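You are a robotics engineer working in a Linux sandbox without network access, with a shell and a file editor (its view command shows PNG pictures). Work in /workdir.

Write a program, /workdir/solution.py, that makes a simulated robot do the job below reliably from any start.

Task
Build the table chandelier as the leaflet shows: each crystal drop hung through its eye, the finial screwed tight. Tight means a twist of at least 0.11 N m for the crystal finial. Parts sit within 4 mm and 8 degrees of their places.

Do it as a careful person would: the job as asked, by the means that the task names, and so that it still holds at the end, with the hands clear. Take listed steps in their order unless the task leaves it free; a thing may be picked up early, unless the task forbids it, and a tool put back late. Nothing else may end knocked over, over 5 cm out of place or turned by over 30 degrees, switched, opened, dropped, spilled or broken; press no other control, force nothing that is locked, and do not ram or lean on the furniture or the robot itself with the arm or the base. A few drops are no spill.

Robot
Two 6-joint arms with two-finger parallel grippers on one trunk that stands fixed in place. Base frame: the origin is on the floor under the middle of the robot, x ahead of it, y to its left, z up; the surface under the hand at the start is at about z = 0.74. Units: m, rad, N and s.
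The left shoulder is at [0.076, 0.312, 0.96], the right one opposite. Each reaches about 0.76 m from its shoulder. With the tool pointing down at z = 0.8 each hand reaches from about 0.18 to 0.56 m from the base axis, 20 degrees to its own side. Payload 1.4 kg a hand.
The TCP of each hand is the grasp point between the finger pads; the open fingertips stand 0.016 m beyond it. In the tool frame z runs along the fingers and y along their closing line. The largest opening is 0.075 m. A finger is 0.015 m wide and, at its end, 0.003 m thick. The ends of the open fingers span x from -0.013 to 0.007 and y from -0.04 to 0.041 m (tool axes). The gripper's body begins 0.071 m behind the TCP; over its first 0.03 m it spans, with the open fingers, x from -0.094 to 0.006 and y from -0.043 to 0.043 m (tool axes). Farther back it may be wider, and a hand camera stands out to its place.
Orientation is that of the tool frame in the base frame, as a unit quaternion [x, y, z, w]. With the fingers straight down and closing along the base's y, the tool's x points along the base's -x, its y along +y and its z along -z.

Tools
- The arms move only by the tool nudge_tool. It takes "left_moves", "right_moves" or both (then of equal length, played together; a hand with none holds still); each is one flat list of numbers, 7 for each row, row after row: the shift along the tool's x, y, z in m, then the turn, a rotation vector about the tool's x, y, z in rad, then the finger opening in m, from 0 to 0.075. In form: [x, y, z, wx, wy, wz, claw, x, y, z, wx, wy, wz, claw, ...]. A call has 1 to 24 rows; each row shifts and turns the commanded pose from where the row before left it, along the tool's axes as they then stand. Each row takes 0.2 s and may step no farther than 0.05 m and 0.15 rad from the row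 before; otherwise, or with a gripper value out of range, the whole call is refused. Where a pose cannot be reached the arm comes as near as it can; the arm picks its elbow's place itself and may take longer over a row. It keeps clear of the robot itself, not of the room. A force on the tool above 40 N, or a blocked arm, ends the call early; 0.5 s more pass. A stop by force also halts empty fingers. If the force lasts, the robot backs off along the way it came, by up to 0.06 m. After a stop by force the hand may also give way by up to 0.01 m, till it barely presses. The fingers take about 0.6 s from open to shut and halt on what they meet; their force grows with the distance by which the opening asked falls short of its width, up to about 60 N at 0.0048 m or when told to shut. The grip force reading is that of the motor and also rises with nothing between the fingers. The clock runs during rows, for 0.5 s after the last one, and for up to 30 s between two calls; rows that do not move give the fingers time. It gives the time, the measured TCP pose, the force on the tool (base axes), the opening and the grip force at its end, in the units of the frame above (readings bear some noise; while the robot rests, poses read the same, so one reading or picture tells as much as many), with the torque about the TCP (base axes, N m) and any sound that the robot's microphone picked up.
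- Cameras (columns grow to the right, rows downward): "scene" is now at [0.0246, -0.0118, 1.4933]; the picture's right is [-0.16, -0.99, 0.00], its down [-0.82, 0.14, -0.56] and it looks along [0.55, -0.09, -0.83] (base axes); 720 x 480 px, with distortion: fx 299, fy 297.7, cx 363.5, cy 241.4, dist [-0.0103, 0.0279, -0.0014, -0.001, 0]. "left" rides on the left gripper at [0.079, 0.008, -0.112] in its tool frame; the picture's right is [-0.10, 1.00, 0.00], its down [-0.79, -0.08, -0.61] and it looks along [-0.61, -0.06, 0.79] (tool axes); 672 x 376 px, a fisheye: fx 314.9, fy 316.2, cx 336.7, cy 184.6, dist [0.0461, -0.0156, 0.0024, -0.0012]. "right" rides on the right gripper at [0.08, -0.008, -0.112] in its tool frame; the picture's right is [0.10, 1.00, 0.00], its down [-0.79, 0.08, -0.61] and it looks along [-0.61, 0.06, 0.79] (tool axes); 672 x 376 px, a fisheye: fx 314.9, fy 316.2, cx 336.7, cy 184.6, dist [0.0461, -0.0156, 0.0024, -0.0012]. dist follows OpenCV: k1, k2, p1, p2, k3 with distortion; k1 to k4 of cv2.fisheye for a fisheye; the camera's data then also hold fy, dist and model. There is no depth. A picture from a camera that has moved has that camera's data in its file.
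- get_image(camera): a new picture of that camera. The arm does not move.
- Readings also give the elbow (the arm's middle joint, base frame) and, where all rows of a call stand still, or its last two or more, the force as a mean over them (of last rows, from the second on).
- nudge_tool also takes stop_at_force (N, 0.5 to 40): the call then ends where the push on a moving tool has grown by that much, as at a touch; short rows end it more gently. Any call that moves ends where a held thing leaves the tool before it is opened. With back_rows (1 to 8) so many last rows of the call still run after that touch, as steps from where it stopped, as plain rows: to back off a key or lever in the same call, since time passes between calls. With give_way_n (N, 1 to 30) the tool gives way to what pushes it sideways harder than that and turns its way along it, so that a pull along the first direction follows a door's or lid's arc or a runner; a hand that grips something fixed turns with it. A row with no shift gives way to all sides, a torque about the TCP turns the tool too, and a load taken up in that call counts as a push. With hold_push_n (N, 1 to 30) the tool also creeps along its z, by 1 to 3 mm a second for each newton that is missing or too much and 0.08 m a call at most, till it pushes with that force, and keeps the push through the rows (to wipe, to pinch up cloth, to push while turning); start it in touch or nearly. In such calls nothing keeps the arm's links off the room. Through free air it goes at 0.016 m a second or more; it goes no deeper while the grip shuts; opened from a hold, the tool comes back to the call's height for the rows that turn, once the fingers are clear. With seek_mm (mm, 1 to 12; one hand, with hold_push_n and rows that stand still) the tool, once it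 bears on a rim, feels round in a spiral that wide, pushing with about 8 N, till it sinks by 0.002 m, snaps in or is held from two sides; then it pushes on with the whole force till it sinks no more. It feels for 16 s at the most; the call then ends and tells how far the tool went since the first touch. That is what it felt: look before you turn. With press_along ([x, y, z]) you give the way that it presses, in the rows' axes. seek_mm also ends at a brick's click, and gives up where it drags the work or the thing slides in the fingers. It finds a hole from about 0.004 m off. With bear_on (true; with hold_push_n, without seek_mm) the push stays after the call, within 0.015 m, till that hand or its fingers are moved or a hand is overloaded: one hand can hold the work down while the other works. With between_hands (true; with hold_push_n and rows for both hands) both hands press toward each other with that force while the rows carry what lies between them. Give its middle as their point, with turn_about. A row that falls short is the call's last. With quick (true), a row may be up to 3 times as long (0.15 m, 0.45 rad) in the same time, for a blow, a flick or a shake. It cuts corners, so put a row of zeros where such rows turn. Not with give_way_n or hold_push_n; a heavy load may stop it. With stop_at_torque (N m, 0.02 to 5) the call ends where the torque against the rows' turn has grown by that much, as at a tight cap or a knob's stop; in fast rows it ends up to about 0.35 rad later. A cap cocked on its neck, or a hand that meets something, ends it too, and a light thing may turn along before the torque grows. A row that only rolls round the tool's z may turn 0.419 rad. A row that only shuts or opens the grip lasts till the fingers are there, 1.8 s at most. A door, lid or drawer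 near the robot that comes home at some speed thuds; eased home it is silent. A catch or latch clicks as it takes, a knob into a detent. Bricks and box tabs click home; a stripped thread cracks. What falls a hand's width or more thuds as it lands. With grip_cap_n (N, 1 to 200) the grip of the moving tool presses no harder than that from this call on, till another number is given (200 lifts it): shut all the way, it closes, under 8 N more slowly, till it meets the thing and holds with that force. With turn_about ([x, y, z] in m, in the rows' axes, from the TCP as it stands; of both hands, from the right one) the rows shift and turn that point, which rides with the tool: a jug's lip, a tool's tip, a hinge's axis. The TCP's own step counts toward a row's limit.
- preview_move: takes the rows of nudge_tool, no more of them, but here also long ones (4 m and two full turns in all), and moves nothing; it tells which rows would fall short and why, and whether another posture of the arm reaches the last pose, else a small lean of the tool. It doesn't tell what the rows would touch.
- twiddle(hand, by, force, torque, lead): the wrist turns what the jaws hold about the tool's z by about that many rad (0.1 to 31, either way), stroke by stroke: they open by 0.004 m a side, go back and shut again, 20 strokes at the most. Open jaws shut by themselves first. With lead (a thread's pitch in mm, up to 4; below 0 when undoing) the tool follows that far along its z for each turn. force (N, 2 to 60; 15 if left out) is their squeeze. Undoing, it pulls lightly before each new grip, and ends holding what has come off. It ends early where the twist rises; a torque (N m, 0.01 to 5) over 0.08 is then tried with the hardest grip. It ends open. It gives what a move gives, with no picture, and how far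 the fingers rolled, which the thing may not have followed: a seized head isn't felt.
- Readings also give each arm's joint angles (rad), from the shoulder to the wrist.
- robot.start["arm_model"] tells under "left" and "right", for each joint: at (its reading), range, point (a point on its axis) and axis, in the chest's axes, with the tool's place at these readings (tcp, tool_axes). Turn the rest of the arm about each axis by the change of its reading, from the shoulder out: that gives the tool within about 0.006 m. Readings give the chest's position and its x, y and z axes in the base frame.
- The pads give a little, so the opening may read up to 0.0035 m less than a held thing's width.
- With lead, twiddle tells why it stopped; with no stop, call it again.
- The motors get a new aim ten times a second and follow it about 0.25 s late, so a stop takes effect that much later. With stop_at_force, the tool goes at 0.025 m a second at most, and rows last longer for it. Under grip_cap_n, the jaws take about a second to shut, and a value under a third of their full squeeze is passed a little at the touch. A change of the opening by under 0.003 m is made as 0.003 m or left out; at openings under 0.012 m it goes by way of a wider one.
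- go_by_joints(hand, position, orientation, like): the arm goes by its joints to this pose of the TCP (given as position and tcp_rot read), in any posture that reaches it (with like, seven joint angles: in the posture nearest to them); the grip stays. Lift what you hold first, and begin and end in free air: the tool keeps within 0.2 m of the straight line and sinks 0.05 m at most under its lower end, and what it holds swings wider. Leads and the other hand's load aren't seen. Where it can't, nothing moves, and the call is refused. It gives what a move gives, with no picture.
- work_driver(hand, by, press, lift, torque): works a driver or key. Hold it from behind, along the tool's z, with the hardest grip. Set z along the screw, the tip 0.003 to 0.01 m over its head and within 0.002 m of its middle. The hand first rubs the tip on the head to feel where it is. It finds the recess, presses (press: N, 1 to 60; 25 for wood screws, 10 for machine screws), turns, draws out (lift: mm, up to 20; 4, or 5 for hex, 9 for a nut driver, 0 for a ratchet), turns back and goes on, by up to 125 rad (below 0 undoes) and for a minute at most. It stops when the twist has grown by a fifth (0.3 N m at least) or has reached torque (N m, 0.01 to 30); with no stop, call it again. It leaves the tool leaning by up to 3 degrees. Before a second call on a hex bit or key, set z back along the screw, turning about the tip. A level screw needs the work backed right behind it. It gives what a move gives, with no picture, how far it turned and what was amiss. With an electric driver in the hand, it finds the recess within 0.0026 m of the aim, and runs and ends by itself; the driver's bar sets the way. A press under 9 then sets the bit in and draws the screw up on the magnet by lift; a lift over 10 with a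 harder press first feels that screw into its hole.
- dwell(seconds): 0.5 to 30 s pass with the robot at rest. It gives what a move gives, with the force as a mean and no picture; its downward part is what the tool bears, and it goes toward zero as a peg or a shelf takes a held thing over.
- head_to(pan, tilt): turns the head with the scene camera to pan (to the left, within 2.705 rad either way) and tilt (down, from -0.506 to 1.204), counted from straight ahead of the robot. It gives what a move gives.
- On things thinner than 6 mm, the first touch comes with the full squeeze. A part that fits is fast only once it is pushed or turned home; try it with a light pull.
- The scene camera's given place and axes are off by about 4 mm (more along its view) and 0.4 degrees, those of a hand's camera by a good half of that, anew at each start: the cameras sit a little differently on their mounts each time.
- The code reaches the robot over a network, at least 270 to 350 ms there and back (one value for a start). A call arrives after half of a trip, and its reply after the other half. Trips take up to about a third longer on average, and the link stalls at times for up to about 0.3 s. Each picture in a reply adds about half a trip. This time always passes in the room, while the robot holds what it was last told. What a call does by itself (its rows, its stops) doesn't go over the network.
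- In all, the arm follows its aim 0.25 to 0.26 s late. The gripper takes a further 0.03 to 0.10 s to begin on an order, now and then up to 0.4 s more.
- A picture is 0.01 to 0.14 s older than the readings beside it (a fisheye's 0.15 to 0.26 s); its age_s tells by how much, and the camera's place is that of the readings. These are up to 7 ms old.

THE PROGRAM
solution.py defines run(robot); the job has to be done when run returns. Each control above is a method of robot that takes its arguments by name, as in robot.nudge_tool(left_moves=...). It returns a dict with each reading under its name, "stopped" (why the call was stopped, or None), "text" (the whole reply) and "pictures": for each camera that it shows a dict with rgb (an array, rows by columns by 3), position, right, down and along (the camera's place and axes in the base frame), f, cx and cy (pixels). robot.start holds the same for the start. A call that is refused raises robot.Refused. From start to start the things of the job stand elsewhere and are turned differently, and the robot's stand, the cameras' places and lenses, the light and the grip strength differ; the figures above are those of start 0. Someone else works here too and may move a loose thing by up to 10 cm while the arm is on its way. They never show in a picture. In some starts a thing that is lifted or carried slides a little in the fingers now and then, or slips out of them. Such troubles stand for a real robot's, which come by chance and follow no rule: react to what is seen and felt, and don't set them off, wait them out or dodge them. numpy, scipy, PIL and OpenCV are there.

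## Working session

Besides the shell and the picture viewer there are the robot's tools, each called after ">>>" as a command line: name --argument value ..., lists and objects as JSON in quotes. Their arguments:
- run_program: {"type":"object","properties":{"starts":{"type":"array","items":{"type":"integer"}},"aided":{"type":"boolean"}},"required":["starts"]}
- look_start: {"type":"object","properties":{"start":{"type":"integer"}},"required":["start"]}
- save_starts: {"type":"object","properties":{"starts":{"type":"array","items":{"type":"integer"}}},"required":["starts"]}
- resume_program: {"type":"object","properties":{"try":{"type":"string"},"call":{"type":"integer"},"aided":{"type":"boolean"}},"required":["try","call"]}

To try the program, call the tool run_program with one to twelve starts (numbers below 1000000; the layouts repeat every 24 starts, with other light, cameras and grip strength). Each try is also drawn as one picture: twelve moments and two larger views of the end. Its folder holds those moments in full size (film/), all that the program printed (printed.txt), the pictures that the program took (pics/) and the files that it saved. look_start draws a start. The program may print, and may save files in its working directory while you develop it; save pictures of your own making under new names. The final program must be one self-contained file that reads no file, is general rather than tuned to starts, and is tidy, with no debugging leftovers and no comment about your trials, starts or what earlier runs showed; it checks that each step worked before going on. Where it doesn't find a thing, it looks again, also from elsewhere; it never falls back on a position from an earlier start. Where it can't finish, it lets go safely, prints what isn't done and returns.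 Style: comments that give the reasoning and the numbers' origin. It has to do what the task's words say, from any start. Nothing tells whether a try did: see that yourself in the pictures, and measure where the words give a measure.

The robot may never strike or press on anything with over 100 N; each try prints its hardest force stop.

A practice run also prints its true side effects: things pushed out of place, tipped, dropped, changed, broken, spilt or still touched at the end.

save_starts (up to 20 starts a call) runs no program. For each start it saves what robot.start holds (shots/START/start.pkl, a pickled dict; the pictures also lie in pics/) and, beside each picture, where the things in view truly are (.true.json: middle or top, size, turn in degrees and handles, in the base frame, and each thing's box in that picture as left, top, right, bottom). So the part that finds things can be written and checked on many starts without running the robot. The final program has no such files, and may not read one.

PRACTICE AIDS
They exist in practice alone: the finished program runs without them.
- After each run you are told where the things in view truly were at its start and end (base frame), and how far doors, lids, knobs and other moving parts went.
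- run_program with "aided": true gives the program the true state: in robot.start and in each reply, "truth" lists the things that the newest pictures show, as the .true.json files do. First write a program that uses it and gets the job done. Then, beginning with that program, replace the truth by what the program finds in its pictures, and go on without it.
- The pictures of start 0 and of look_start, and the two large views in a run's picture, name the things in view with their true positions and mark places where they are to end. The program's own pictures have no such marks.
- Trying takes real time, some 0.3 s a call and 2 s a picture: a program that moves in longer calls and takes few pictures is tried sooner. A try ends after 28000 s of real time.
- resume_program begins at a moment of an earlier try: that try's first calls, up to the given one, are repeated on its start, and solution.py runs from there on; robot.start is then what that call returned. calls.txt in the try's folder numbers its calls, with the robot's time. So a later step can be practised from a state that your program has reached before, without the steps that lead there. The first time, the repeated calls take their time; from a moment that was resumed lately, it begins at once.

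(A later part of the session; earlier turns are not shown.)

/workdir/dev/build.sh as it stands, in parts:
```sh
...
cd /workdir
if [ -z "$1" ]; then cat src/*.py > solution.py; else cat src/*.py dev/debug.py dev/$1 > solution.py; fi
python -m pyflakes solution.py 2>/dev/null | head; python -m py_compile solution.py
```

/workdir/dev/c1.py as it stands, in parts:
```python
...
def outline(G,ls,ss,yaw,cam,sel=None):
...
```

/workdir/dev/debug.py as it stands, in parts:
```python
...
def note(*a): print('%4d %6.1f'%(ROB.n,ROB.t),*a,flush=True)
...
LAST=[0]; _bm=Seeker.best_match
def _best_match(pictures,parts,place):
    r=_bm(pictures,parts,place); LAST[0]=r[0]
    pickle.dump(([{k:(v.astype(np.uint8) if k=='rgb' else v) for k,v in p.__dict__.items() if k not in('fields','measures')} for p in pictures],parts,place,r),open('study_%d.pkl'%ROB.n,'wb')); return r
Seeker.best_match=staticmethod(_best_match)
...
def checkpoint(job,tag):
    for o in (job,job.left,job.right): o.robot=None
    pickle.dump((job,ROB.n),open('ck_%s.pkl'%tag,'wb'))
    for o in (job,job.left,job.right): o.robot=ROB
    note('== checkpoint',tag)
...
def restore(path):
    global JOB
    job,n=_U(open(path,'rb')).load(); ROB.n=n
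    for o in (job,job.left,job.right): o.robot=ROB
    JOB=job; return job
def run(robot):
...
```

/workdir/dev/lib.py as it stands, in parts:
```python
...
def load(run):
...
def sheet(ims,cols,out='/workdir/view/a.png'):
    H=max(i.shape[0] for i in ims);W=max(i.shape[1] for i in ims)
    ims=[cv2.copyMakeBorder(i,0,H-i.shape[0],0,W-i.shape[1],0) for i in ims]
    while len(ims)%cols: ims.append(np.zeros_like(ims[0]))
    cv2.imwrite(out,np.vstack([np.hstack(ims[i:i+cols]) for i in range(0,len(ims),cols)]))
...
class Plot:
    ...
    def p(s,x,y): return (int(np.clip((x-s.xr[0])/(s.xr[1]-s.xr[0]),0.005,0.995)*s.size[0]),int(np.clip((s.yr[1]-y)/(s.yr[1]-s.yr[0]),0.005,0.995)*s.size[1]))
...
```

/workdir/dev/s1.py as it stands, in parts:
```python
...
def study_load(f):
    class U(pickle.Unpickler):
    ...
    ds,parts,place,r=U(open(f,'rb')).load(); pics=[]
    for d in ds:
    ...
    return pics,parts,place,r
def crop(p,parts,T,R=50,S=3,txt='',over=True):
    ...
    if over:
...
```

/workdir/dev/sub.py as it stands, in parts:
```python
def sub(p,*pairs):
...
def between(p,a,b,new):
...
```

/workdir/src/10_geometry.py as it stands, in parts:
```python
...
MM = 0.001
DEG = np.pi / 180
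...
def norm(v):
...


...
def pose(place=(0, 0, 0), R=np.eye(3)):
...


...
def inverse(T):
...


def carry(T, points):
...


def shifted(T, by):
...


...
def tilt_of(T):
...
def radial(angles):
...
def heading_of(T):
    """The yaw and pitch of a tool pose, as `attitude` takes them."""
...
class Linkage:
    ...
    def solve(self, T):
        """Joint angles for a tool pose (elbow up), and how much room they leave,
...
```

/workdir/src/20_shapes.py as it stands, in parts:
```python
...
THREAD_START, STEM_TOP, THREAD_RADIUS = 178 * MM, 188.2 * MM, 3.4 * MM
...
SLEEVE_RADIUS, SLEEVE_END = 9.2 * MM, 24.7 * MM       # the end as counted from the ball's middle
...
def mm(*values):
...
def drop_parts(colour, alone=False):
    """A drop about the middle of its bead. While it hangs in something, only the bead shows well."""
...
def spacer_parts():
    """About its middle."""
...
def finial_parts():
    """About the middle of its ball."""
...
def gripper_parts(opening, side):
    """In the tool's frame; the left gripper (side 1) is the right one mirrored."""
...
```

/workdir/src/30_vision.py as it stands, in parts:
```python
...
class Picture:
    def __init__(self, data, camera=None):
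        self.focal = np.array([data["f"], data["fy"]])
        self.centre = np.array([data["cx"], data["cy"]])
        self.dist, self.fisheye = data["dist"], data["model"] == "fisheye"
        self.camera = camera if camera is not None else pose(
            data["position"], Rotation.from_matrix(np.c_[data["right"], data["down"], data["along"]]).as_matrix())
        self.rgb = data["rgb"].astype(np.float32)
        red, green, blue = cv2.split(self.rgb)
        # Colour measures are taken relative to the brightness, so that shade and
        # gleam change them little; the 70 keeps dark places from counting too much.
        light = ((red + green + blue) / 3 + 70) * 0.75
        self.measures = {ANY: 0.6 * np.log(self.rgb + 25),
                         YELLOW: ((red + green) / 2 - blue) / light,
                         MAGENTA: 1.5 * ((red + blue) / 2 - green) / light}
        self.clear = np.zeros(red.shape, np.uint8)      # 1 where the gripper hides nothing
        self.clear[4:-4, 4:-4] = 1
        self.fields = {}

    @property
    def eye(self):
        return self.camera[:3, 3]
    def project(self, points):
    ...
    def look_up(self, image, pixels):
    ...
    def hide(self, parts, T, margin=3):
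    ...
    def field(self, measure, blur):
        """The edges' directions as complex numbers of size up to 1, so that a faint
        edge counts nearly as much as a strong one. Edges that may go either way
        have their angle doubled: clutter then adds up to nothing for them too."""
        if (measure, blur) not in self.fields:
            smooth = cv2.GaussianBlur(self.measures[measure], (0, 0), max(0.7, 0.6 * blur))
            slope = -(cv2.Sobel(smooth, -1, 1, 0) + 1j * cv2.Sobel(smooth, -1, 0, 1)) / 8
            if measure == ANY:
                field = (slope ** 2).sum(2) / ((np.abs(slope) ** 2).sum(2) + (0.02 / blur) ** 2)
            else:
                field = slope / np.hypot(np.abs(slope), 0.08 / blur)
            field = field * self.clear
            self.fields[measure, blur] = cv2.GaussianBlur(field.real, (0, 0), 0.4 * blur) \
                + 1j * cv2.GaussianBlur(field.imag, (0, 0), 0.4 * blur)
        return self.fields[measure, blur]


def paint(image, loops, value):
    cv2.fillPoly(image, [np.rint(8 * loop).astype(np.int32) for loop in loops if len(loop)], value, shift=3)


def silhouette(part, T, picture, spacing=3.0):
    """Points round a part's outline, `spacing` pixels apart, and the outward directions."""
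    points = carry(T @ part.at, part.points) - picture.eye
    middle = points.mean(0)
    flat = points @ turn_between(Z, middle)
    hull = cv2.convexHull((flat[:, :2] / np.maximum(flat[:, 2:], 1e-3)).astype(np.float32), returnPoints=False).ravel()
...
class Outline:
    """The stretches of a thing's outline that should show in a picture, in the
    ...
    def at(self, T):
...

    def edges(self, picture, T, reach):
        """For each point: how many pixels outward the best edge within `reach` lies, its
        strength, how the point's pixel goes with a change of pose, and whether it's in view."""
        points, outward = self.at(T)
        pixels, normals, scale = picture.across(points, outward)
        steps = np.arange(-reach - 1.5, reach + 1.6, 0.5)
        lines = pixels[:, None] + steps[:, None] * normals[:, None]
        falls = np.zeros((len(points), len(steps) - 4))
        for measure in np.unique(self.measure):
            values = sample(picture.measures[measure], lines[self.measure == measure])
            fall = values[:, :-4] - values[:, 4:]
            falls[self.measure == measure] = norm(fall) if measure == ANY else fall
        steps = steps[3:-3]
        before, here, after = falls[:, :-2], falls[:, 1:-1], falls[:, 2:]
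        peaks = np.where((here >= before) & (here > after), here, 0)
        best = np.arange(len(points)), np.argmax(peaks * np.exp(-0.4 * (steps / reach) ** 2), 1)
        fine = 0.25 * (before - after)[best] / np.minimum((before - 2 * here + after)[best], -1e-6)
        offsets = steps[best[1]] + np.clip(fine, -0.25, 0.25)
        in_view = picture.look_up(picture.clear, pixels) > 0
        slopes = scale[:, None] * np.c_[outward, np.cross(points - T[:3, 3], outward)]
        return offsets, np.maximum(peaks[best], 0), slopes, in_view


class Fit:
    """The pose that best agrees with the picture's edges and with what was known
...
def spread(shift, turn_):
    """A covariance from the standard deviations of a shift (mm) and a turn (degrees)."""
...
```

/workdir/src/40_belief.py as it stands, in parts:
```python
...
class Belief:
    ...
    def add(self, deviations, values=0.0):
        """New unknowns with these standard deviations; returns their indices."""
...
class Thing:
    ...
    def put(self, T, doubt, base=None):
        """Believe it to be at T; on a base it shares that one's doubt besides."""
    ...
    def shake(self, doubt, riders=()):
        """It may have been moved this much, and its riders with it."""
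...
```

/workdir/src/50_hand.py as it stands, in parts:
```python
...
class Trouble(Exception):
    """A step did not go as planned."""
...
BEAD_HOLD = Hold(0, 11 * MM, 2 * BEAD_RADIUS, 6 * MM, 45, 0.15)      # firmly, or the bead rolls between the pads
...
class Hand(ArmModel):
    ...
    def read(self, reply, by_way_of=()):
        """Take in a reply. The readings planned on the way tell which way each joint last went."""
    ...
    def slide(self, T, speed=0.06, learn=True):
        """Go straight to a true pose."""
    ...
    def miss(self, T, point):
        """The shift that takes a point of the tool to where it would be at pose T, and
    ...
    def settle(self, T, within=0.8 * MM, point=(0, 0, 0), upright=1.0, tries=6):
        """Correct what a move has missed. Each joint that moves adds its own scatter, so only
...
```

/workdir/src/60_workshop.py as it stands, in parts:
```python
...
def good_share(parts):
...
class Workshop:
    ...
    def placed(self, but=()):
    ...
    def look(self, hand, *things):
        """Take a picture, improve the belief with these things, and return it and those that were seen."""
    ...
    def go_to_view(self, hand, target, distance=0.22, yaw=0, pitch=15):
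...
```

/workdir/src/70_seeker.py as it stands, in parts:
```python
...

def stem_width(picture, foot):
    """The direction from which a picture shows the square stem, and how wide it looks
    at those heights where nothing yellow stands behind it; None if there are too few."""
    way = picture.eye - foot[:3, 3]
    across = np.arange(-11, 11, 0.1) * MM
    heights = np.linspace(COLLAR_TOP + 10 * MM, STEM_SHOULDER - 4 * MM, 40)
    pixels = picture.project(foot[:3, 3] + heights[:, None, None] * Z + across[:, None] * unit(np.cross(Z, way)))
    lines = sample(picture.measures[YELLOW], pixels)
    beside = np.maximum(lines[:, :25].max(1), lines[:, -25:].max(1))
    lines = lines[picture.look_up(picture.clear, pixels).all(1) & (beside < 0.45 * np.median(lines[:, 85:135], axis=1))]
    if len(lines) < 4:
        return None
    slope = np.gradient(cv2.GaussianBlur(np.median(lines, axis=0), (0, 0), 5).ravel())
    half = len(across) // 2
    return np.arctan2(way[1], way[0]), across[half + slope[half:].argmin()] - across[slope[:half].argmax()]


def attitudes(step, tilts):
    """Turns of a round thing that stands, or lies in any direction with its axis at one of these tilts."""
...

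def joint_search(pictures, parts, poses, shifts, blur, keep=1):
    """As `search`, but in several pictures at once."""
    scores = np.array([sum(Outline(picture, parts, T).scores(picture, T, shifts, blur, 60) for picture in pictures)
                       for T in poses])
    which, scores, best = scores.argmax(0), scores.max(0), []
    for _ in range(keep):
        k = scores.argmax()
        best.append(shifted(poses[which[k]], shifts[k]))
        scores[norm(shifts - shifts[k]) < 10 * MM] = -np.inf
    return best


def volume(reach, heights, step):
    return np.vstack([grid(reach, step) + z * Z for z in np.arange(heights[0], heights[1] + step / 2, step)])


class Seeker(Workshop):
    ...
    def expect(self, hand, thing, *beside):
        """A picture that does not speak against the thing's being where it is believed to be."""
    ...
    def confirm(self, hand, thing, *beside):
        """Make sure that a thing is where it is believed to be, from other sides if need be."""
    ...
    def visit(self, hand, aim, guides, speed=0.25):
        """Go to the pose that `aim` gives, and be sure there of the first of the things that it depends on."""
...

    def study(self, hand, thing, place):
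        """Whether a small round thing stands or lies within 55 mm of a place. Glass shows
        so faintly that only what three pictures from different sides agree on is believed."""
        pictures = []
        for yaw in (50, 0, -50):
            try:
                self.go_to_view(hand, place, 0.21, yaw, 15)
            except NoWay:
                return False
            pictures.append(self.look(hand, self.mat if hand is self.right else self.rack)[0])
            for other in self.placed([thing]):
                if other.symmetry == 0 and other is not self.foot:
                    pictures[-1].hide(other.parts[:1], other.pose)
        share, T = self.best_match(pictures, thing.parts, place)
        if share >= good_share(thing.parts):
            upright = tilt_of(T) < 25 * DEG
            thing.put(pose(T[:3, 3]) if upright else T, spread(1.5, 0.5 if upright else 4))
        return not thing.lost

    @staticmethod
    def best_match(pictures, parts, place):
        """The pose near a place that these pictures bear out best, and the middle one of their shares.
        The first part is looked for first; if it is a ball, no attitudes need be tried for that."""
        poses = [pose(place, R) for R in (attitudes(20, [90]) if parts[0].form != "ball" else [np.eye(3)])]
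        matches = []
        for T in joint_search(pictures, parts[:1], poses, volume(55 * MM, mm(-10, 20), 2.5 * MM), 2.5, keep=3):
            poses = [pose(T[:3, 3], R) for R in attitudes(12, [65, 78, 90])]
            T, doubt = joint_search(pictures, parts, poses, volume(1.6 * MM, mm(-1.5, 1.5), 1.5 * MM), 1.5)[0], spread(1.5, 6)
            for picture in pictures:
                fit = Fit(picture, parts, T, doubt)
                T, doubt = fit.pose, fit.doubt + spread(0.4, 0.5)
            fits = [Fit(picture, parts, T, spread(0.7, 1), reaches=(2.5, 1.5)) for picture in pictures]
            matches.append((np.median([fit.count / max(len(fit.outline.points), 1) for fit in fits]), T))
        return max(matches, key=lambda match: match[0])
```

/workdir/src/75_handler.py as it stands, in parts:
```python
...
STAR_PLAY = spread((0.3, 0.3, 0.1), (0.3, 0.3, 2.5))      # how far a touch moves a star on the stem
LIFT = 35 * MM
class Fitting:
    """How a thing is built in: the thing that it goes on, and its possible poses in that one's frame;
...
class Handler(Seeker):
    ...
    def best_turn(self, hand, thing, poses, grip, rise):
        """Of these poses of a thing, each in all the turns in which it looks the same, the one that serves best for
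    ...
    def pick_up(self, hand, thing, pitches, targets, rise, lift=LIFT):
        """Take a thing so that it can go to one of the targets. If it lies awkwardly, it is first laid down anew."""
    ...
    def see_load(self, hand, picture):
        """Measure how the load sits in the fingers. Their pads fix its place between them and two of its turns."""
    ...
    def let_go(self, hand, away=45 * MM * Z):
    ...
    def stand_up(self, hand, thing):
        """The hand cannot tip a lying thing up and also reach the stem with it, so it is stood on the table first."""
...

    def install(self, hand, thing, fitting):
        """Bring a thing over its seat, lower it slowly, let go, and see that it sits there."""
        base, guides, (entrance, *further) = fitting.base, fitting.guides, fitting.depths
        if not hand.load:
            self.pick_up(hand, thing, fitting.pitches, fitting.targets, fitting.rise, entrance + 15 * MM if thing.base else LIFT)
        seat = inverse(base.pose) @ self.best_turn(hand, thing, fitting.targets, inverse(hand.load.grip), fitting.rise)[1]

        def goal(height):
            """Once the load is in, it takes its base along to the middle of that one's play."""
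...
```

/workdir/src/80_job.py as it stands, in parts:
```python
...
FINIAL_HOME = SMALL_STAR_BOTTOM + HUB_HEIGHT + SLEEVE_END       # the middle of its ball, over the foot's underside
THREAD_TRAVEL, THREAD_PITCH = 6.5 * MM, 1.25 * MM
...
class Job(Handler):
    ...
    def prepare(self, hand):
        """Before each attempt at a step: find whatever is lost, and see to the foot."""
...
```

View /workdir/view/a.png

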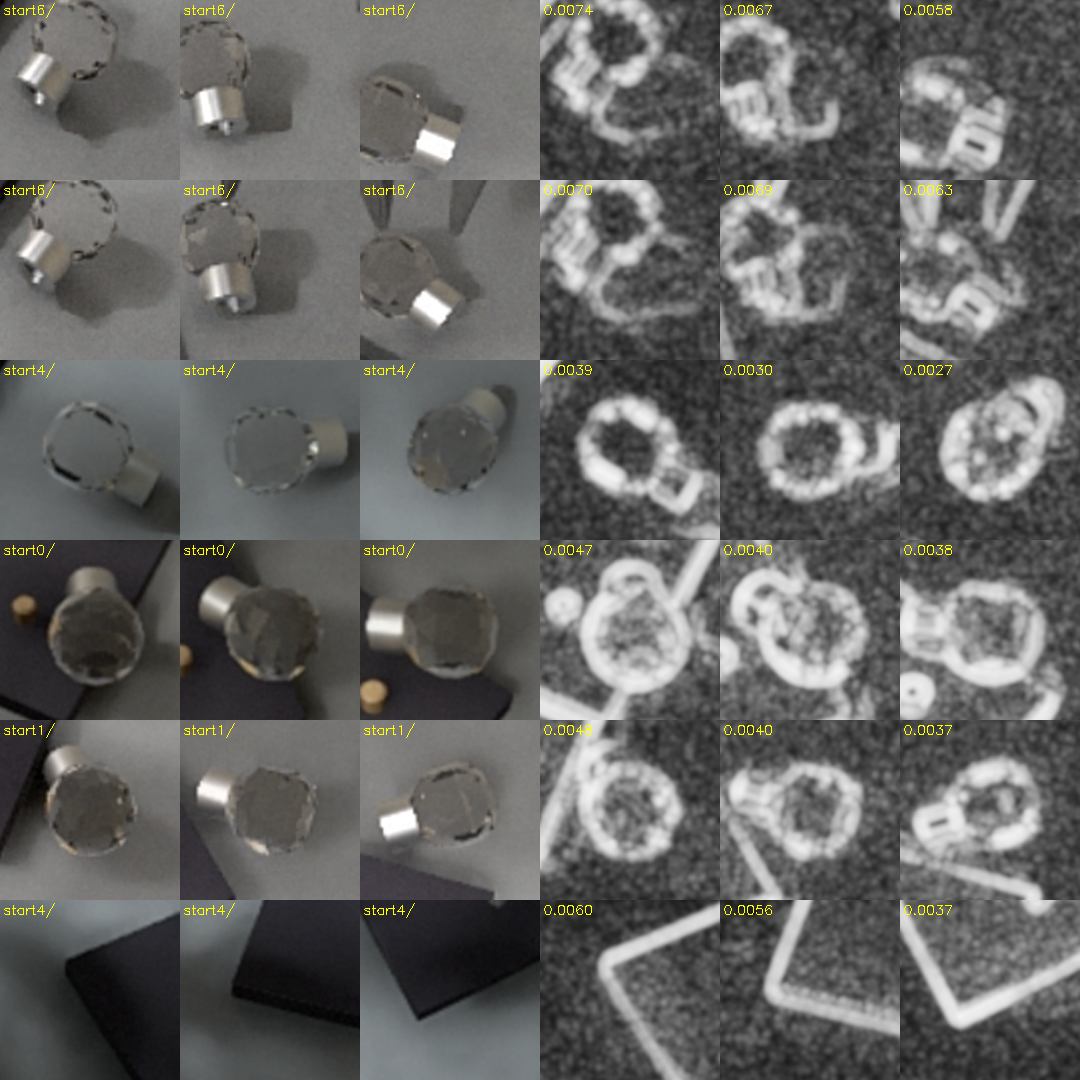

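```bash
cd /workdir && cat dev/sub.py; sed -n 1,25p dev/f3.py | cut -c1-220; cat > dev/s3.py <<'EOF'
import sys; sys.path.insert(0,'/workdir/dev')
src=open('/workdir/dev/s1.py').read().split("if __name__")[0]; exec(src)
def glitter(p):
    if not hasattr(p,'gl'):
        g=np.log(p.rgb.mean(2)+25)
        d=cv2.GaussianBlur(np.abs(cv2.GaussianBlur(g,(0,0),0.7)-cv2.GaussianBlur(g,(0,0),1.5)),(0,0),1.2)
        p.gl=np.where(p.clear>0,d/(d+3*np.median(d)),np.nan)
    return p.gl
def gscore(p,parts,T,shifts,a=-1.0*MM,b=4.5*MM,most=48):
    o=Outline(p,parts,T); pts,out=o.at(T); ch=np.unique(np.linspace(0,len(pts)-1,min(most,len(pts))).astype(int))
    gi,go=(p.look_up(glitter(p),p.project(pts[ch]+k*out[ch]+shifts[:,None])) for k in (a,b))
    return np.nan_to_num(gi-go).mean(1)
def js(pics,parts,poses,shifts,keep=1):
    sc=np.array([sum(gscore(p,parts,T,shifts) for p in pics)/len(pics) for T in poses]); which,sc,best=sc.argmax(0),sc.max(0),[]
    for _ in range(keep):
        k=sc.argmax(); best.append((sc[k],shifted(poses[which[k]],shifts[k]))); sc[norm(shifts-shifts[k])<10*MM]=-9
    return best
def samples():
    for f in sorted(glob.glob('/workdir/runs/*/study_*.pkl')):
        pics,parts,place,r=study_load(f); yield f[14:],pics,finial_parts(),place
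if __name__=='__main__':
  for name,pics,parts,place in samples():
    t=time.time(); c=js(pics,parts[:1],[pose(place)],volume(55*MM,mm(-10,20),2.5*MM),3); s=''
    for sc,T in c[:2]:
        poses=[pose(T[:3,3],R) for R in attitudes(12,[65,78,90])]
        sc2,T2=js(pics,parts,poses,volume(1.6*MM,mm(-1.5,1.5),1.5*MM))[0]
        s+=' | ball %.2f whole %.2f %s tilt %.0f dir %.0f'%(sc,sc2,(T2[:3,3]*1e3).round(),tilt_of(T2)/DEG,np.arctan2(T2[1,2],T2[0,2])/DEG)
    print(name[3:-4],s,'%.1fs'%(time.time()-t))
EOF
python dev/s3.py
```

```text
def sub(p,*pairs):
    s=open(p).read()
    for a,b in zip(pairs[::2],pairs[1::2]):
        assert s.count(a)==1,(p,a,s.count(a)); s=s.replace(a,b)
    open(p,'w').write(s)
def between(p,a,b,new):
    s=open(p).read(); i=s.index(a); j=s.index(b,i) if b else len(s); open(p,'w').write(s[:i]+new+s[j:])
exec(open('/workdir/dev/lib.py').read())
from scipy.optimize import minimize
def parts(R=14.,r=8.,end=24.):
    return [ball("glass",R*MM),lathe("steel",[(r*MM,-end*MM),(r*MM,-np.sqrt(R*R-r*r)*MM)])]
def lie(p,yaw,slope): return pose(p,turn(yaw*Z)@turn((-np.pi/2+slope)*Y))
ims=[]
for s in (8,19,0,4,6,20):
    F,mat,sp,out=pickle.load(open(f'runs/015_start{s}/finial.pkl','rb'))
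    pics=[]
    for d,cam,tool in out:
        p=Picture(d,cam); p.hide(gripper_parts(0.075,-1),tool); pics.append(p)
    P=parts(); sh=np.vstack([grid(0.035,1.5*MM)+z*Z for z in np.arange(-10,22,2)*MM])
    sc=sum(Outline(p,P[:1],F).scores(p,F,sh,1.5,60) for p in pics)/6
    c=F[:3,3]+sh[sc.argmax()]
    cands=[lie(c,y*DEG,sl*DEG) for y in range(0,360,10) for sl in (-10,0,10,20)]+[pose(c)]
    sh2=grid(1.5*MM,1.5*MM)
    sc2=[max(sum(Outline(p,P,T).scores(p,T,sh2,1.5) for p in pics)/6) for T in cands]
    T=cands[np.argmax(sc2)]
    def cost(x):
        Tx=changed(T,np.r_[x[:3]*MM,T[:3,:3]@[x[3]*DEG*2,x[4]*DEG*2,0]]); Px=parts(14+x[5]/2,8+x[6]/2,24+x[7]); t=0
        for p in pics:
            o=Outline(p,Px,Tx,spacing=2); off,st,_,iv=o.edges(p,Tx,2.5); t+=np.sum(iv*np.clip(st/0.15,0,1)/(1+(off/0.8)**2))/len(off)
        return -t/6
    r=minimize(cost,np.zeros(8),method='Powell',options=dict(xtol=0.05,ftol=1e-3,maxfev=700)); x=r.x
    Tx=changed(T,np.r_[x[:3]*MM,T[:3,:3]@[x[3]*DEG*2,x[4]*DEG*2,0]]); Px=parts(14+x[5]/2,8+x[6]/2,24+x[7])
_start0/study_26  | ball 0.38 whole 0.38 [ 341. -430.  762.] tilt 90 dir -144 | ball 0.25 whole 0.28 [ 336. -426.  772.] tilt 78 dir -156 1.2s
_start1/study_26  | ball 0.42 whole 0.37 [ 417. -502.  754.] tilt 78 dir -144 | ball 0.26 whole 0.29 [ 412. -501.  759.] tilt 65 dir 156 1.1s
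_start19/study_26  | ball 0.43 whole 0.40 [ 454. -384.  774.] tilt 65 dir 156 | ball 0.27 whole 0.30 [ 458. -384.  770.] tilt 65 dir 144 1.1s
_start4/study_26  | ball 0.48 whole 0.45 [ 448. -430.  753.] tilt 90 dir 84 | ball 0.29 whole 0.34 [ 444. -430.  759.] tilt 78 dir 96 1.1s
_start4/study_557  | ball 0.21 whole 0.23 [ 439. -192.  746.] tilt 90 dir -156 | ball 0.13 whole 0.17 [ 435. -188.  758.] tilt 0 dir 0 1.1s
_start4/study_563  | ball 0.14 whole 0.17 [ 602. -120.  780.] tilt 78 dir -120 | ball 0.12 whole 0.12 [ 618. -232.  757.] tilt 65 dir 132 1.0s
_start4/study_569  | ball 0.14 whole 0.13 [421. -35. 753.] tilt 65 dir -120 | ball 0.14 whole 0.15 [376. -23. 750.] tilt 65 dir 60 0.9s
_start4/study_576  | ball 0.21 whole 0.22 [ 439. -191.  746.] tilt 78 dir -156 | ball 0.17 whole 0.18 [ 431. -190.  754.] tilt 65 dir 96 0.9s
_start4/study_583  | ball 0.19 whole 0.22 [477. -26. 750.] tilt 90 dir 96 | ball 0.18 whole 0.20 [477. -34. 754.] tilt 90 dir 96 0.9s
_start6/study_26  | ball 0.32 whole 0.35 [ 461. -415.  753.] tilt 90 dir 0 | ball 0.17 whole 0.23 [ 455. -415.  759.] tilt 90 dir 0 1.0s
_start6/study_554  | ball 0.30 whole 0.29 [ 471. -394.  753.] tilt 90 dir 0 | ball 0.14 whole 0.15 [ 448. -395.  749.] tilt 65 dir 108 1.1s
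_start6/study_584  | ball 0.28 whole 0.29 [ 464. -412.  753.] tilt 90 dir 0 | ball 0.16 whole 0.24 [ 459. -410.  759.] tilt 90 dir 0 1.0s
_start8/study_26  | ball 0.41 whole 0.38 [ 390. -369.  776.] tilt 0 dir 0 | ball 0.22 whole 0.24 [ 392. -368.  767.] tilt 65 dir -168 1.0s
```

```bash
cd /workdir && python - <<'EOF'
import sys; sys.path.insert(0,'dev')
from sub import *
sub('src/30_vision.py',
'''        self.fields = {}

    @property
    def eye(self):''','''        self.fields = {}

    @property
    def eye(self):''',
'''        return self.fields[measure, blur]

''','''        return self.fields[measure, blur]

    def glitter(self):
        """How much fine detail there is at each pixel: 0.25 for the camera's grain, up to 1."""
        if "glitter" not in self.fields:
            grey = np.log(self.rgb.mean(2) + 25)
            detail = np.abs(cv2.GaussianBlur(grey, (0, 0), 0.7) - cv2.GaussianBlur(grey, (0, 0), 1.5))
            detail = cv2.GaussianBlur(detail, (0, 0), 1.2)
            self.fields["glitter"] = np.where(self.clear, detail / (detail + 3 * np.median(detail) + 1e-4), np.nan)
        return self.fields["glitter"]

''',
'''    def edges(self, picture, T, reach):''','''    def glitters(self, picture, T, shifts, most=48):
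        """For each shift, how much more fine detail there is just inside the outline than a little outside. Cut
        glass has a faint edge but glitters all along it, as a shadow does not; uneven rims count for less."""
        chosen = np.unique(np.linspace(0, len(self.points) - 1, min(most, len(self.points))).astype(int))
        points, outward = (values[chosen] for values in self.at(T))
        inside, outside = (picture.look_up(picture.glitter(), picture.project(points + way * outward + shifts[:, None]))
                           for way in mm(-1, 4.5))
        contrast = np.nan_to_num(inside - outside)
        return contrast.mean(1) - UNEVEN * contrast.std(1)

    def edges(self, picture, T, reach):''')
between('src/70_seeker.py','def joint_search','def volume','''def joint_search(pictures, parts, poses, shifts, rate, keep=1):
    """As `search`, but in several pictures at once, with `rate` giving an outline's scores in one of them."""
    scores = np.array([np.mean([rate(Outline(picture, parts, T), picture, T, shifts) for picture in pictures], 0)
                       for T in poses])
    which, scores, best = scores.argmax(0), scores.max(0), []
    for _ in range(keep):
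        k = scores.argmax()
        best.append((scores[k], shifted(poses[which[k]], shifts[k])))
        scores[norm(shifts - shifts[k]) < 10 * MM] = -np.inf
    return best


''')
EOF
cat > dev/s4.py <<'EOF'
import sys; sys.path.insert(0,'/workdir/dev')
src=open('/workdir/dev/s1.py').read().split("if __name__")[0]; exec(src)
def samples():
    for f in sorted(glob.glob('/workdir/runs/*/study_*.pkl')):
        pics,parts,place,r=study_load(f); yield f[17:-4].replace('/study',''),pics,finial_parts(),place
    for s in (8,19,0,4,6,20):
        F,mat,sp,out=pickle.load(open(f'/workdir/runs/015_start{s}/finial.pkl','rb')); pics=[]
        for d,cam,tool in out:
            p=Picture(d,cam); p.hide(gripper_parts(0.075,-1),tool); p.hide(spacer_parts(),sp@pose([0,0,0.025])); pics.append(p)
        for k in (0,1): yield 'old%d_%d'%(s,k),pics[k::2],finial_parts(),np.r_[F[:2,3],0.758]
if __name__=='__main__':
  for name,pics,parts,place in samples():
    s=''
    for UNEVEN in (0,0.5,1):
        c=joint_search(pics,parts[:1],[pose(place)],volume(55*MM,mm(-10,20),2.5*MM),Outline.glitters,2)
        s+=' | %.2f %.2f %s'%(c[0][0],c[1][0],(c[0][1][:3,3]*1e3).round())
    print('%-14s'%name,s)
EOF
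python dev/s4.py
```

```text
_start0_26      | 0.38 0.25 [ 339. -430.  763.] | 0.28 0.14 [ 339. -430.  763.] | 0.18 0.03 [ 339. -430.  763.]
_start1_26      | 0.42 0.26 [ 418. -502.  753.] | 0.33 0.14 [ 418. -502.  753.] | 0.25 0.02 [ 418. -502.  753.]
_start19_26     | 0.43 0.28 [ 452. -383.  776.] | 0.37 0.17 [ 452. -383.  776.] | 0.31 0.07 [ 452. -385.  776.]
_start4_26      | 0.48 0.29 [ 450. -430.  753.] | 0.40 0.18 [ 450. -430.  753.] | 0.32 0.07 [ 447. -430.  753.]
_start4_557     | 0.21 0.13 [ 439. -190.  748.] | 0.07 0.02 [ 439. -190.  748.] | -0.02 -0.03 [ 379. -238.  750.]
_start4_563     | 0.14 0.12 [ 604. -122.  778.] | 0.04 0.01 [ 601. -122.  778.] | -0.03 -0.03 [ 561. -132.  756.]
_start4_569     | 0.14 0.14 [422. -33. 753.] | 0.06 0.06 [422. -33. 753.] | -0.00 -0.02 [382. -98. 748.]
_start4_576     | 0.21 0.17 [ 437. -191.  748.] | 0.06 0.06 [385. -96. 748.] | -0.01 -0.02 [382. -96. 748.]
_start4_583     | 0.19 0.18 [477. -26. 748.] | 0.08 0.08 [477. -31. 750.] | -0.01 -0.01 [560. -76. 750.]
_start6_26      | 0.32 0.17 [ 461. -415.  753.] | 0.22 0.06 [ 461. -415.  753.] | 0.13 -0.03 [ 461. -415.  756.]
_start6_554     | 0.30 0.14 [ 473. -394.  753.] | 0.19 0.05 [ 473. -394.  753.] | 0.08 -0.03 [ 473. -394.  753.]
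_start6_584     | 0.28 0.16 [ 465. -412.  753.] | 0.16 0.04 [ 465. -412.  753.] | 0.05 -0.02 [ 465. -412.  756.]
_start8_26      | 0.41 0.22 [ 389. -368.  776.] | 0.34 0.13 [ 389. -368.  776.] | 0.26 0.03 [ 389. -368.  776.]
old8_0          | 0.44 0.24 [ 389. -370.  776.] | 0.36 0.15 [ 389. -370.  776.] | 0.28 0.06 [ 389. -370.  776.]
old8_1          | 0.39 0.22 [ 391. -368.  773.] | 0.30 0.13 [ 391. -368.  773.] | 0.23 0.06 [ 391. -368.  776.]
old19_0         | 0.44 0.20 [ 454. -385.  773.] | 0.37 0.11 [ 454. -385.  773.] | 0.31 0.03 [ 454. -385.  773.]
old19_1         | 0.40 0.22 [ 454. -385.  773.] | 0.32 0.15 [ 454. -385.  773.] | 0.24 0.07 [ 454. -385.  773.]
old0_0          | 0.36 0.20 [ 339. -430.  763.] | 0.26 0.07 [ 339. -430.  763.] | 0.16 -0.02 [ 339. -430.  763.]
old0_1          | 0.38 0.18 [ 339. -430.  763.] | 0.27 0.07 [ 339. -430.  763.] | 0.16 -0.00 [ 339. -430.  763.]
old4_0          | 0.43 0.20 [ 447. -431.  756.] | 0.34 0.06 [ 447. -431.  756.] | 0.24 0.00 [ 447. -431.  756.]
old4_1          | 0.38 0.21 [ 447. -431.  753.] | 0.27 0.09 [ 447. -431.  753.] | 0.16 -0.02 [ 447. -431.  753.]
old6_0          | 0.35 0.18 [ 461. -416.  753.] | 0.25 0.07 [ 461. -416.  753.] | 0.15 -0.01 [ 461. -416.  753.]
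old6_1          | 0.27 0.17 [ 459. -413.  756.] | 0.18 0.07 [ 459. -413.  756.] | 0.09 -0.02 [ 459. -413.  756.]
old20_0         | 0.37 0.21 [ 366. -314.  756.] | 0.25 0.07 [ 368. -314.  753.] | 0.13 -0.02 [ 368. -314.  753.]
old20_1         | 0.44 0.25 [ 368. -314.  753.] | 0.34 0.12 [ 368. -314.  753.] | 0.24 0.00 [ 368. -314.  753.]
```

```bash
cd /workdir && python - <<'EOF'
import sys; sys.path.insert(0,'dev')
from sub import *
sub('src/30_vision.py','UNEVEN * contrast.std(1)','contrast.std(1) / 2')
between('src/70_seeker.py','    def study(self',None,'''    def study(self, hand, thing, place):
        """Whether a small round thing stands or lies within 55 mm of a place. Glass shows
        so faintly that only what three pictures from different sides agree on is believed."""
        pictures = []
        for yaw in (50, 0, -50):
            try:
                self.go_to_view(hand, place, 0.21, yaw, 15)
            except NoWay:
                return False
            pictures.append(self.look(hand, self.mat if hand is self.right else self.rack)[0])
            for other in self.placed([thing, self.mat, self.leaflet]):
                if not other.lost:
                    pictures[-1].hide(other.parts, other.pose)
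        T = self.best_match(pictures, thing.parts, place)
        if T is not None:
            upright = tilt_of(T) < 25 * DEG
            thing.put(pose(T[:3, 3]) if upright else T, spread(1.5, 0.5 if upright else 4))
        return T is not None

    @staticmethod
    def best_match(pictures, parts, place):
        """The pose near a place that these pictures bear out, if any. The first part is looked
        for first, by its glitter; if it is a ball, no attitudes need be tried for that."""
        def rate(outline, picture, T, shifts):
            return outline.glitters(picture, T, shifts) + outline.scores(picture, T, shifts, 1.5, 60)

        poses = [pose(place, R) for R in (attitudes(20, [90]) if parts[0].form != "ball" else [np.eye(3)])]
        shifts = volume(55 * MM, mm(-12.5, 20), 2.5 * MM)
        for glitter, T in joint_search(pictures, parts[:1], poses, shifts, Outline.glitters, keep=2):
            if glitter < LEAST_GLITTER:
                break
            poses = [pose(T[:3, 3], R) for R in attitudes(12, [65, 78, 90])]
            T, doubt = joint_search(pictures, parts, poses, volume(1.6 * MM, mm(-1.5, 1.5), 1.5 * MM), rate)[0][1], spread(1, 6)
            for picture in pictures:
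                fit = Fit(picture, parts, T, doubt)
                T, doubt = fit.pose, fit.doubt + spread(0.4, 0.5)
            fits = [Fit(picture, parts, T, spread(0.7, 1), reaches=(2.5, 1.5)) for picture in pictures]
            if np.median([fit.count / max(len(fit.outline.points), 1) for fit in fits]) >= good_share(parts):
                return T
        return None
''')
sub('src/70_seeker.py','''def stem_width(''','''LEAST_GLITTER = 0.11    # a crystal's rim scores 0.16 or more, corners and clutter up to 0.08


def stem_width(''')
between('src/75_handler.py','    def install(self',None,'''    def lower(self, hand, thing, fitting):
        """Bring a thing over its seat and lower it slowly. Returns which of the seats that was."""
        base, guides, (entrance, *further) = fitting.base, fitting.guides, fitting.depths
        if not hand.load:
            self.pick_up(hand, thing, fitting.pitches, fitting.targets, fitting.rise, entrance + 15 * MM if thing.base else LIFT)
        seat = inverse(base.pose) @ self.best_turn(hand, thing, fitting.targets, inverse(hand.load.grip), fitting.rise)[1]

        def goal(height):
            """Once the load is in, it takes its base along to the middle of that one's play."""
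            T = (base.pose if height > 0 else base.home) @ seat @ inverse(hand.load.grip)
            return shifted(T, height * Z - (height > 0) * fitting.short * radial(heading_of(T)[0]))

        def tip():
            return carry(hand.load.grip, fitting.tip)

        self.visit(hand, lambda: goal(fitting.rise), guides, 0.15)
        hand.safe_height = goal(fitting.rise)[2, 3]
        hand.settle(goal(entrance + 9 * MM), 1.5 * MM, tip(), upright=0.3)
        self.see_load(hand, self.expect(hand, *guides))
        hand.settle(goal(entrance + 5 * MM), 0.8 * MM, tip(), upright=0.3)
        if base.base:
            self.shake(base, STAR_PLAY)
        for height in (*further, -2 * MM):
            hand.slide(goal(height), 0.025 if height <= 0 < further[0] else 0.01, learn=False)
            # The arm gives way by 5 mm for each newton, so this shows a part that has met a rim.
            if height >= 0 and norm(hand.miss(goal(height), tip())[:3]) > 6 * MM:
                raise Trouble(f"the {thing.name} does not go down")
        return seat

    def release(self, hand, fitting, seat):
        """Let go of the load on its seat, and see that it sits there."""
        thing, base = hand.load.thing, fitting.base
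        if thing.hold is BEAD_HOLD:
            thing.parts = drop_parts(thing.name.split()[0])
        thing.put(base.pose @ seat, spread((0.6, 0.6, 0.4), (0.7, 0.7, 3)), base)
        self.let_go(hand)
        self.confirm(hand, thing, *fitting.guides)
        if norm(thing.place - carry(base.pose, seat[:3, 3])) > 3.5 * MM:
            raise Trouble(f"the {thing.name} is not in its place")
        thing.seat = seat

    def install(self, hand, thing, fitting):
        self.release(hand, fitting, self.lower(hand, thing, fitting))
''')
sub('dev/debug.py',"r=_bm(pictures,parts,place); LAST[0]=r[0]","r=_bm(pictures,parts,place); LAST[0]=float(r is not None)",
"parts,place,r),open('study","parts,place,(LAST[0],pose(place) if r is None else r)),open('study")
EOF
cat > dev/s5.py <<'EOF'
import sys; sys.path.insert(0,'/workdir/dev')
exec(open('/workdir/dev/s4.py').read().split("if __name__")[0])
ims=[]
for name,pics,parts,place in samples():
    if len(sys.argv)>1 and not any(a in name for a in sys.argv[1:]): continue
    T=Seeker.best_match(pics,parts,place)
    print('%-14s'%name,None if T is None else '%s tilt %.0f dir %.0f'%((T[:3,3]*1e3).round(1),tilt_of(T)/DEG,np.arctan2(T[1,2],T[0,2])/DEG))
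    if T is not None: ims+=[crop(p,parts,T,40,2,name[-10:]) for p in pics[::2]]
sheet(ims,8)
EOF
python dev/s5.py
cat > dev/x1.py <<'EOF'
def experiment(robot):
    job=restore('/workdir/runs/026_start4/ck_470.pkl'); hand=job.right; finial=job.finial
    job.prepare(hand); job.stand_up(hand,finial)
    start = FINIAL_HOME + THREAD_TRAVEL
    fitting=Fitting(job.foot, [pose(start * Z)], -SLEEVE_END * Z, [STEM_TOP + SLEEVE_END - start, 0],[job.small_star, job.foot], (15, 20, 10, 25, 30, 35, 40, 50))
    seat=job.lower(hand,finial,fitting); checkpoint(job,'low')
    tip=carry(hand.load.grip,fitting.tip)
    for off in [(0,0),(6,0),(1.5,0),(0,1.5),(-1.5,0),(0,-1.5),(3,0),(0,3),(-3,0),(0,-3),(0,0)]:
        g=lambda h,d=(0,0):shifted(job.foot.pose@seat@inverse(hand.load.grip),np.r_[np.add(off,d),h]*MM)
        hand.slide(shifted(hand.tool,14*MM*Z),0.025); hand.settle(g(12),1.5*MM,tip,upright=0.3)
        job.see_load(hand,job.expect(hand,job.small_star)); tip=carry(hand.load.grip,fitting.tip)
        hand.settle(g(8),0.8*MM,tip,upright=0.3)
        hand.slide(g(-3),0.01,learn=False); a=-hand.miss(g(0),tip)[:3]*1e3+[*off,0]
        ang=np.linspace(0,3*np.pi,30); r=2.5*np.sin(ang/3)**0.5
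        hand.run(np.array([hand.true_q]+[hand.solve(g(-3,(k*np.cos(t),k*np.sin(t))))[0] for t,k in zip(ang,r)]),0.009,learn=False)
        b=-hand.miss(g(0),tip)[:3]*1e3+[*off,0]; robot.get_image(camera='right')
        note('TRIAL',off,a,b,'tilt %.1f'%(tilt_of(hand.held)/DEG))
EOF
dev/build.sh x1.py
```

```text
Traceback (most recent call last):
  File "/workdir/dev/s5.py", line 2, in <module>
    exec(open('/workdir/dev/s4.py').read().split("if __name__")[0])
    ~~~~^^^^^^^^^^^^^^^^^^^^^^^^^^^^^^^^^^^^^^^^^^^^^^^^^^^^^^^^^^^
  File "<string>", line 2
    src=open('/workdir/dev/s1.py').read().split("
                                                ^
SyntaxError: unterminated string literal (detected at line 2)
```

View /workdir/view/a.png

```text
The path /workdir/view/a.png does not exist. Please provide a valid path.
```

>>> resume_program --try "026_start4" --call 470 --aided true

```text
start 4: the program ran to its end; ended at 1432 s after 136 calls; force stops 0; side effects: cd finial is still touched; picture: runs/027_start4/film.png
truly, at the start (base frame, m): chandelier foot middle [0.593, 0.012, 0.835], turned -127.0 degrees; large star middle [0.616, -0.249, 0.759], turned -41.0 degrees; crystal spacer middle [0.533, -0.346, 0.775], turned -86.0 degrees; small star middle [0.485, -0.241, 0.759], turned -41.0 degrees; clear crystal drop middle [0.613, 0.345, 0.804], turned -79.0 degrees; clear crystal drop middle [0.621, 0.302, 0.804], turned -79.0 degrees; clear crystal drop middle [0.63, 0.258, 0.804], turned -79.0 degrees; clear crystal drop middle [0.638, 0.215, 0.804], turned -79.0 degrees; pink crystal drop middle [0.54, 0.331, 0.796], turned -79.0 degrees; pink crystal drop middle [0.548, 0.288, 0.796], turned -79.0 degrees; pink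 crystal drop middle [0.556, 0.245, 0.796], turned -79.0 degrees; pink crystal drop middle [0.564, 0.201, 0.796], turned -79.0 degrees; purple crystal drop middle [0.466, 0.317, 0.788], turned -79.0 degrees; purple crystal drop middle [0.474, 0.274, 0.788], turned -79.0 degrees; purple crystal drop middle [0.482, 0.231, 0.788], turned -79.0 degrees; purple crystal drop middle [0.49, 0.188, 0.788], turned -79.0 degrees
truly, at the end (base frame, m): chandelier foot middle [0.418, -0.056, 0.835], turned -117.0 degrees; large star middle [0.418, -0.057, 0.844], turned -26.0 degrees; crystal spacer middle [0.418, -0.057, 0.878], turned -41.0 degrees; small star middle [0.418, -0.057, 0.912], turned -26.0 degrees; clear crystal drop middle [0.487, -0.09, 0.816], turned -147.0 degrees; clear crystal drop middle [0.385, -0.126, 0.816], turned -75.0 degrees; clear crystal drop middle [0.451, 0.011, 0.816], turned -146.0 degrees; clear crystal drop middle [0.35, -0.024, 0.816], turned -121.0 degrees; pink crystal drop middle [0.436, -0.108, 0.824], turned -84.0 degrees; pink crystal drop middle [0.469, -0.04, 0.824], turned 179.0 degrees; pink crystal drop middle [0.367, -0.075, 0.824], turned -84.0 degrees; pink crystal drop middle [0.4, -0.006, 0.824], turned -139.0 degrees; purple crystal drop middle [0.453, -0.072, 0.9], turned -127.0 degrees; purple crystal drop middle [0.402, -0.09, 0.9], turned -130.0 degrees; purple crystal drop middle [0.434, -0.022, 0.9], turned -140.0 degrees; purple crystal drop middle [0.383, -0.04, 0.9], turned -123.0 degrees
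END ok calls 606 pics 32 t 1431.2 cpu 8
```

```bash
cd /workdir && grep TRIAL runs/027_start4/out.txt; grep "  !" runs/027_start4/out.txt | head -5; sed -i 's/split("if __name__")\[0\])$/split("\\nif __name__")[0])/' dev/s5.py && python dev/s5.py
```

```text
 518 1223.3 TRIAL (0, 0) [ 0.1 -0.9  1.8] [ 0.2 -0.6  1.4] tilt 0.2
 526 1242.7 TRIAL (6, 0) [6.8 0.1 5.4] [7.7 0.8 5.1] tilt 1.0
 536 1266.3 TRIAL (1.5, 0) [3.1 0.6 5. ] [2.  1.7 4. ] tilt 0.8
 544 1285.5 TRIAL (0, 1.5) [1.3 2.6 4.9] [1.8 2.4 5.2] tilt 1.1
 553 1306.2 TRIAL (-1.5, 0) [-0.6 -0.8  2.3] [-0.2 -0.7  2.2] tilt 0.7
 565 1332.7 TRIAL (0, -1.5) [-0.1 -0.9  2.2] [ 0.  -0.9  1.7] tilt 0.1
 573 1351.7 TRIAL (3, 0) [3.4 0.9 3.3] [4.8 0.8 4. ] tilt 0.8
 581 1371.3 TRIAL (0, 3) [1.  3.3 4.3] [0.7 3.1 3.1] tilt 0.6
 590 1392.9 TRIAL (-3, 0) [-0.7  0.4  3. ] [-0.7 -0.4  2.2] tilt 0.9
 599 1413.2 TRIAL (0, -3) [ 0.2 -2.2  1.8] [-0.4 -1.2  1.6] tilt 0.6
 606 1431.2 TRIAL (0, 0) [2.4 2.6 6. ] [1.9 2.7 5.2] tilt 1.3
_start0_26     [ 339.2 -430.   763.4] tilt 81 dir -153
_start1_26     [ 417.1 -500.9  754.1] tilt 79 dir -143
_start19_26    [ 453.6 -383.9  775.1] tilt 67 dir 160
_start4_26     [ 447.9 -430.   753.6] tilt 81 dir 94
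_start4_557    None
_start4_563    None
_start4_569    None
_start4_576    None
_start4_583    None
_start6_26     [ 460.7 -414.6  754.2] tilt 95 dir 5
_start6_554    [ 471.5 -394.   753.6] tilt 80 dir -2
_start6_584    [ 463.8 -411.9  754.4] tilt 96 dir 4
_start8_26     [ 390.4 -368.6  775.1] tilt 0 dir 6
old8_0         [ 390.4 -368.7  774.3] tilt 1 dir 168
old8_1         [ 390.3 -368.3  774.3] tilt 1 dir 176
old19_0        [ 454.2 -384.   774.1] tilt 12 dir -143
old19_1        [ 453.7 -383.7  773.6] tilt 0 dir 137
old0_0         [ 338.8 -430.6  763.6] tilt 80 dir -152
old0_1         [ 339.1 -430.4  763.2] tilt 80 dir -153
old4_0         [ 448.5 -429.8  754.3] tilt 79 dir 94
old4_1         [ 448.8 -430.1  753.2] tilt 83 dir 91
old6_0         [ 460.3 -415.1  754.1] tilt 73 dir 3
old6_1         [ 460.9 -414.5  753.9] tilt 64 dir 13
old20_0        [ 367.5 -313.5  754.3] tilt 65 dir -11
old20_1        [ 368.3 -313.8  753.9] tilt 69 dir -1
```

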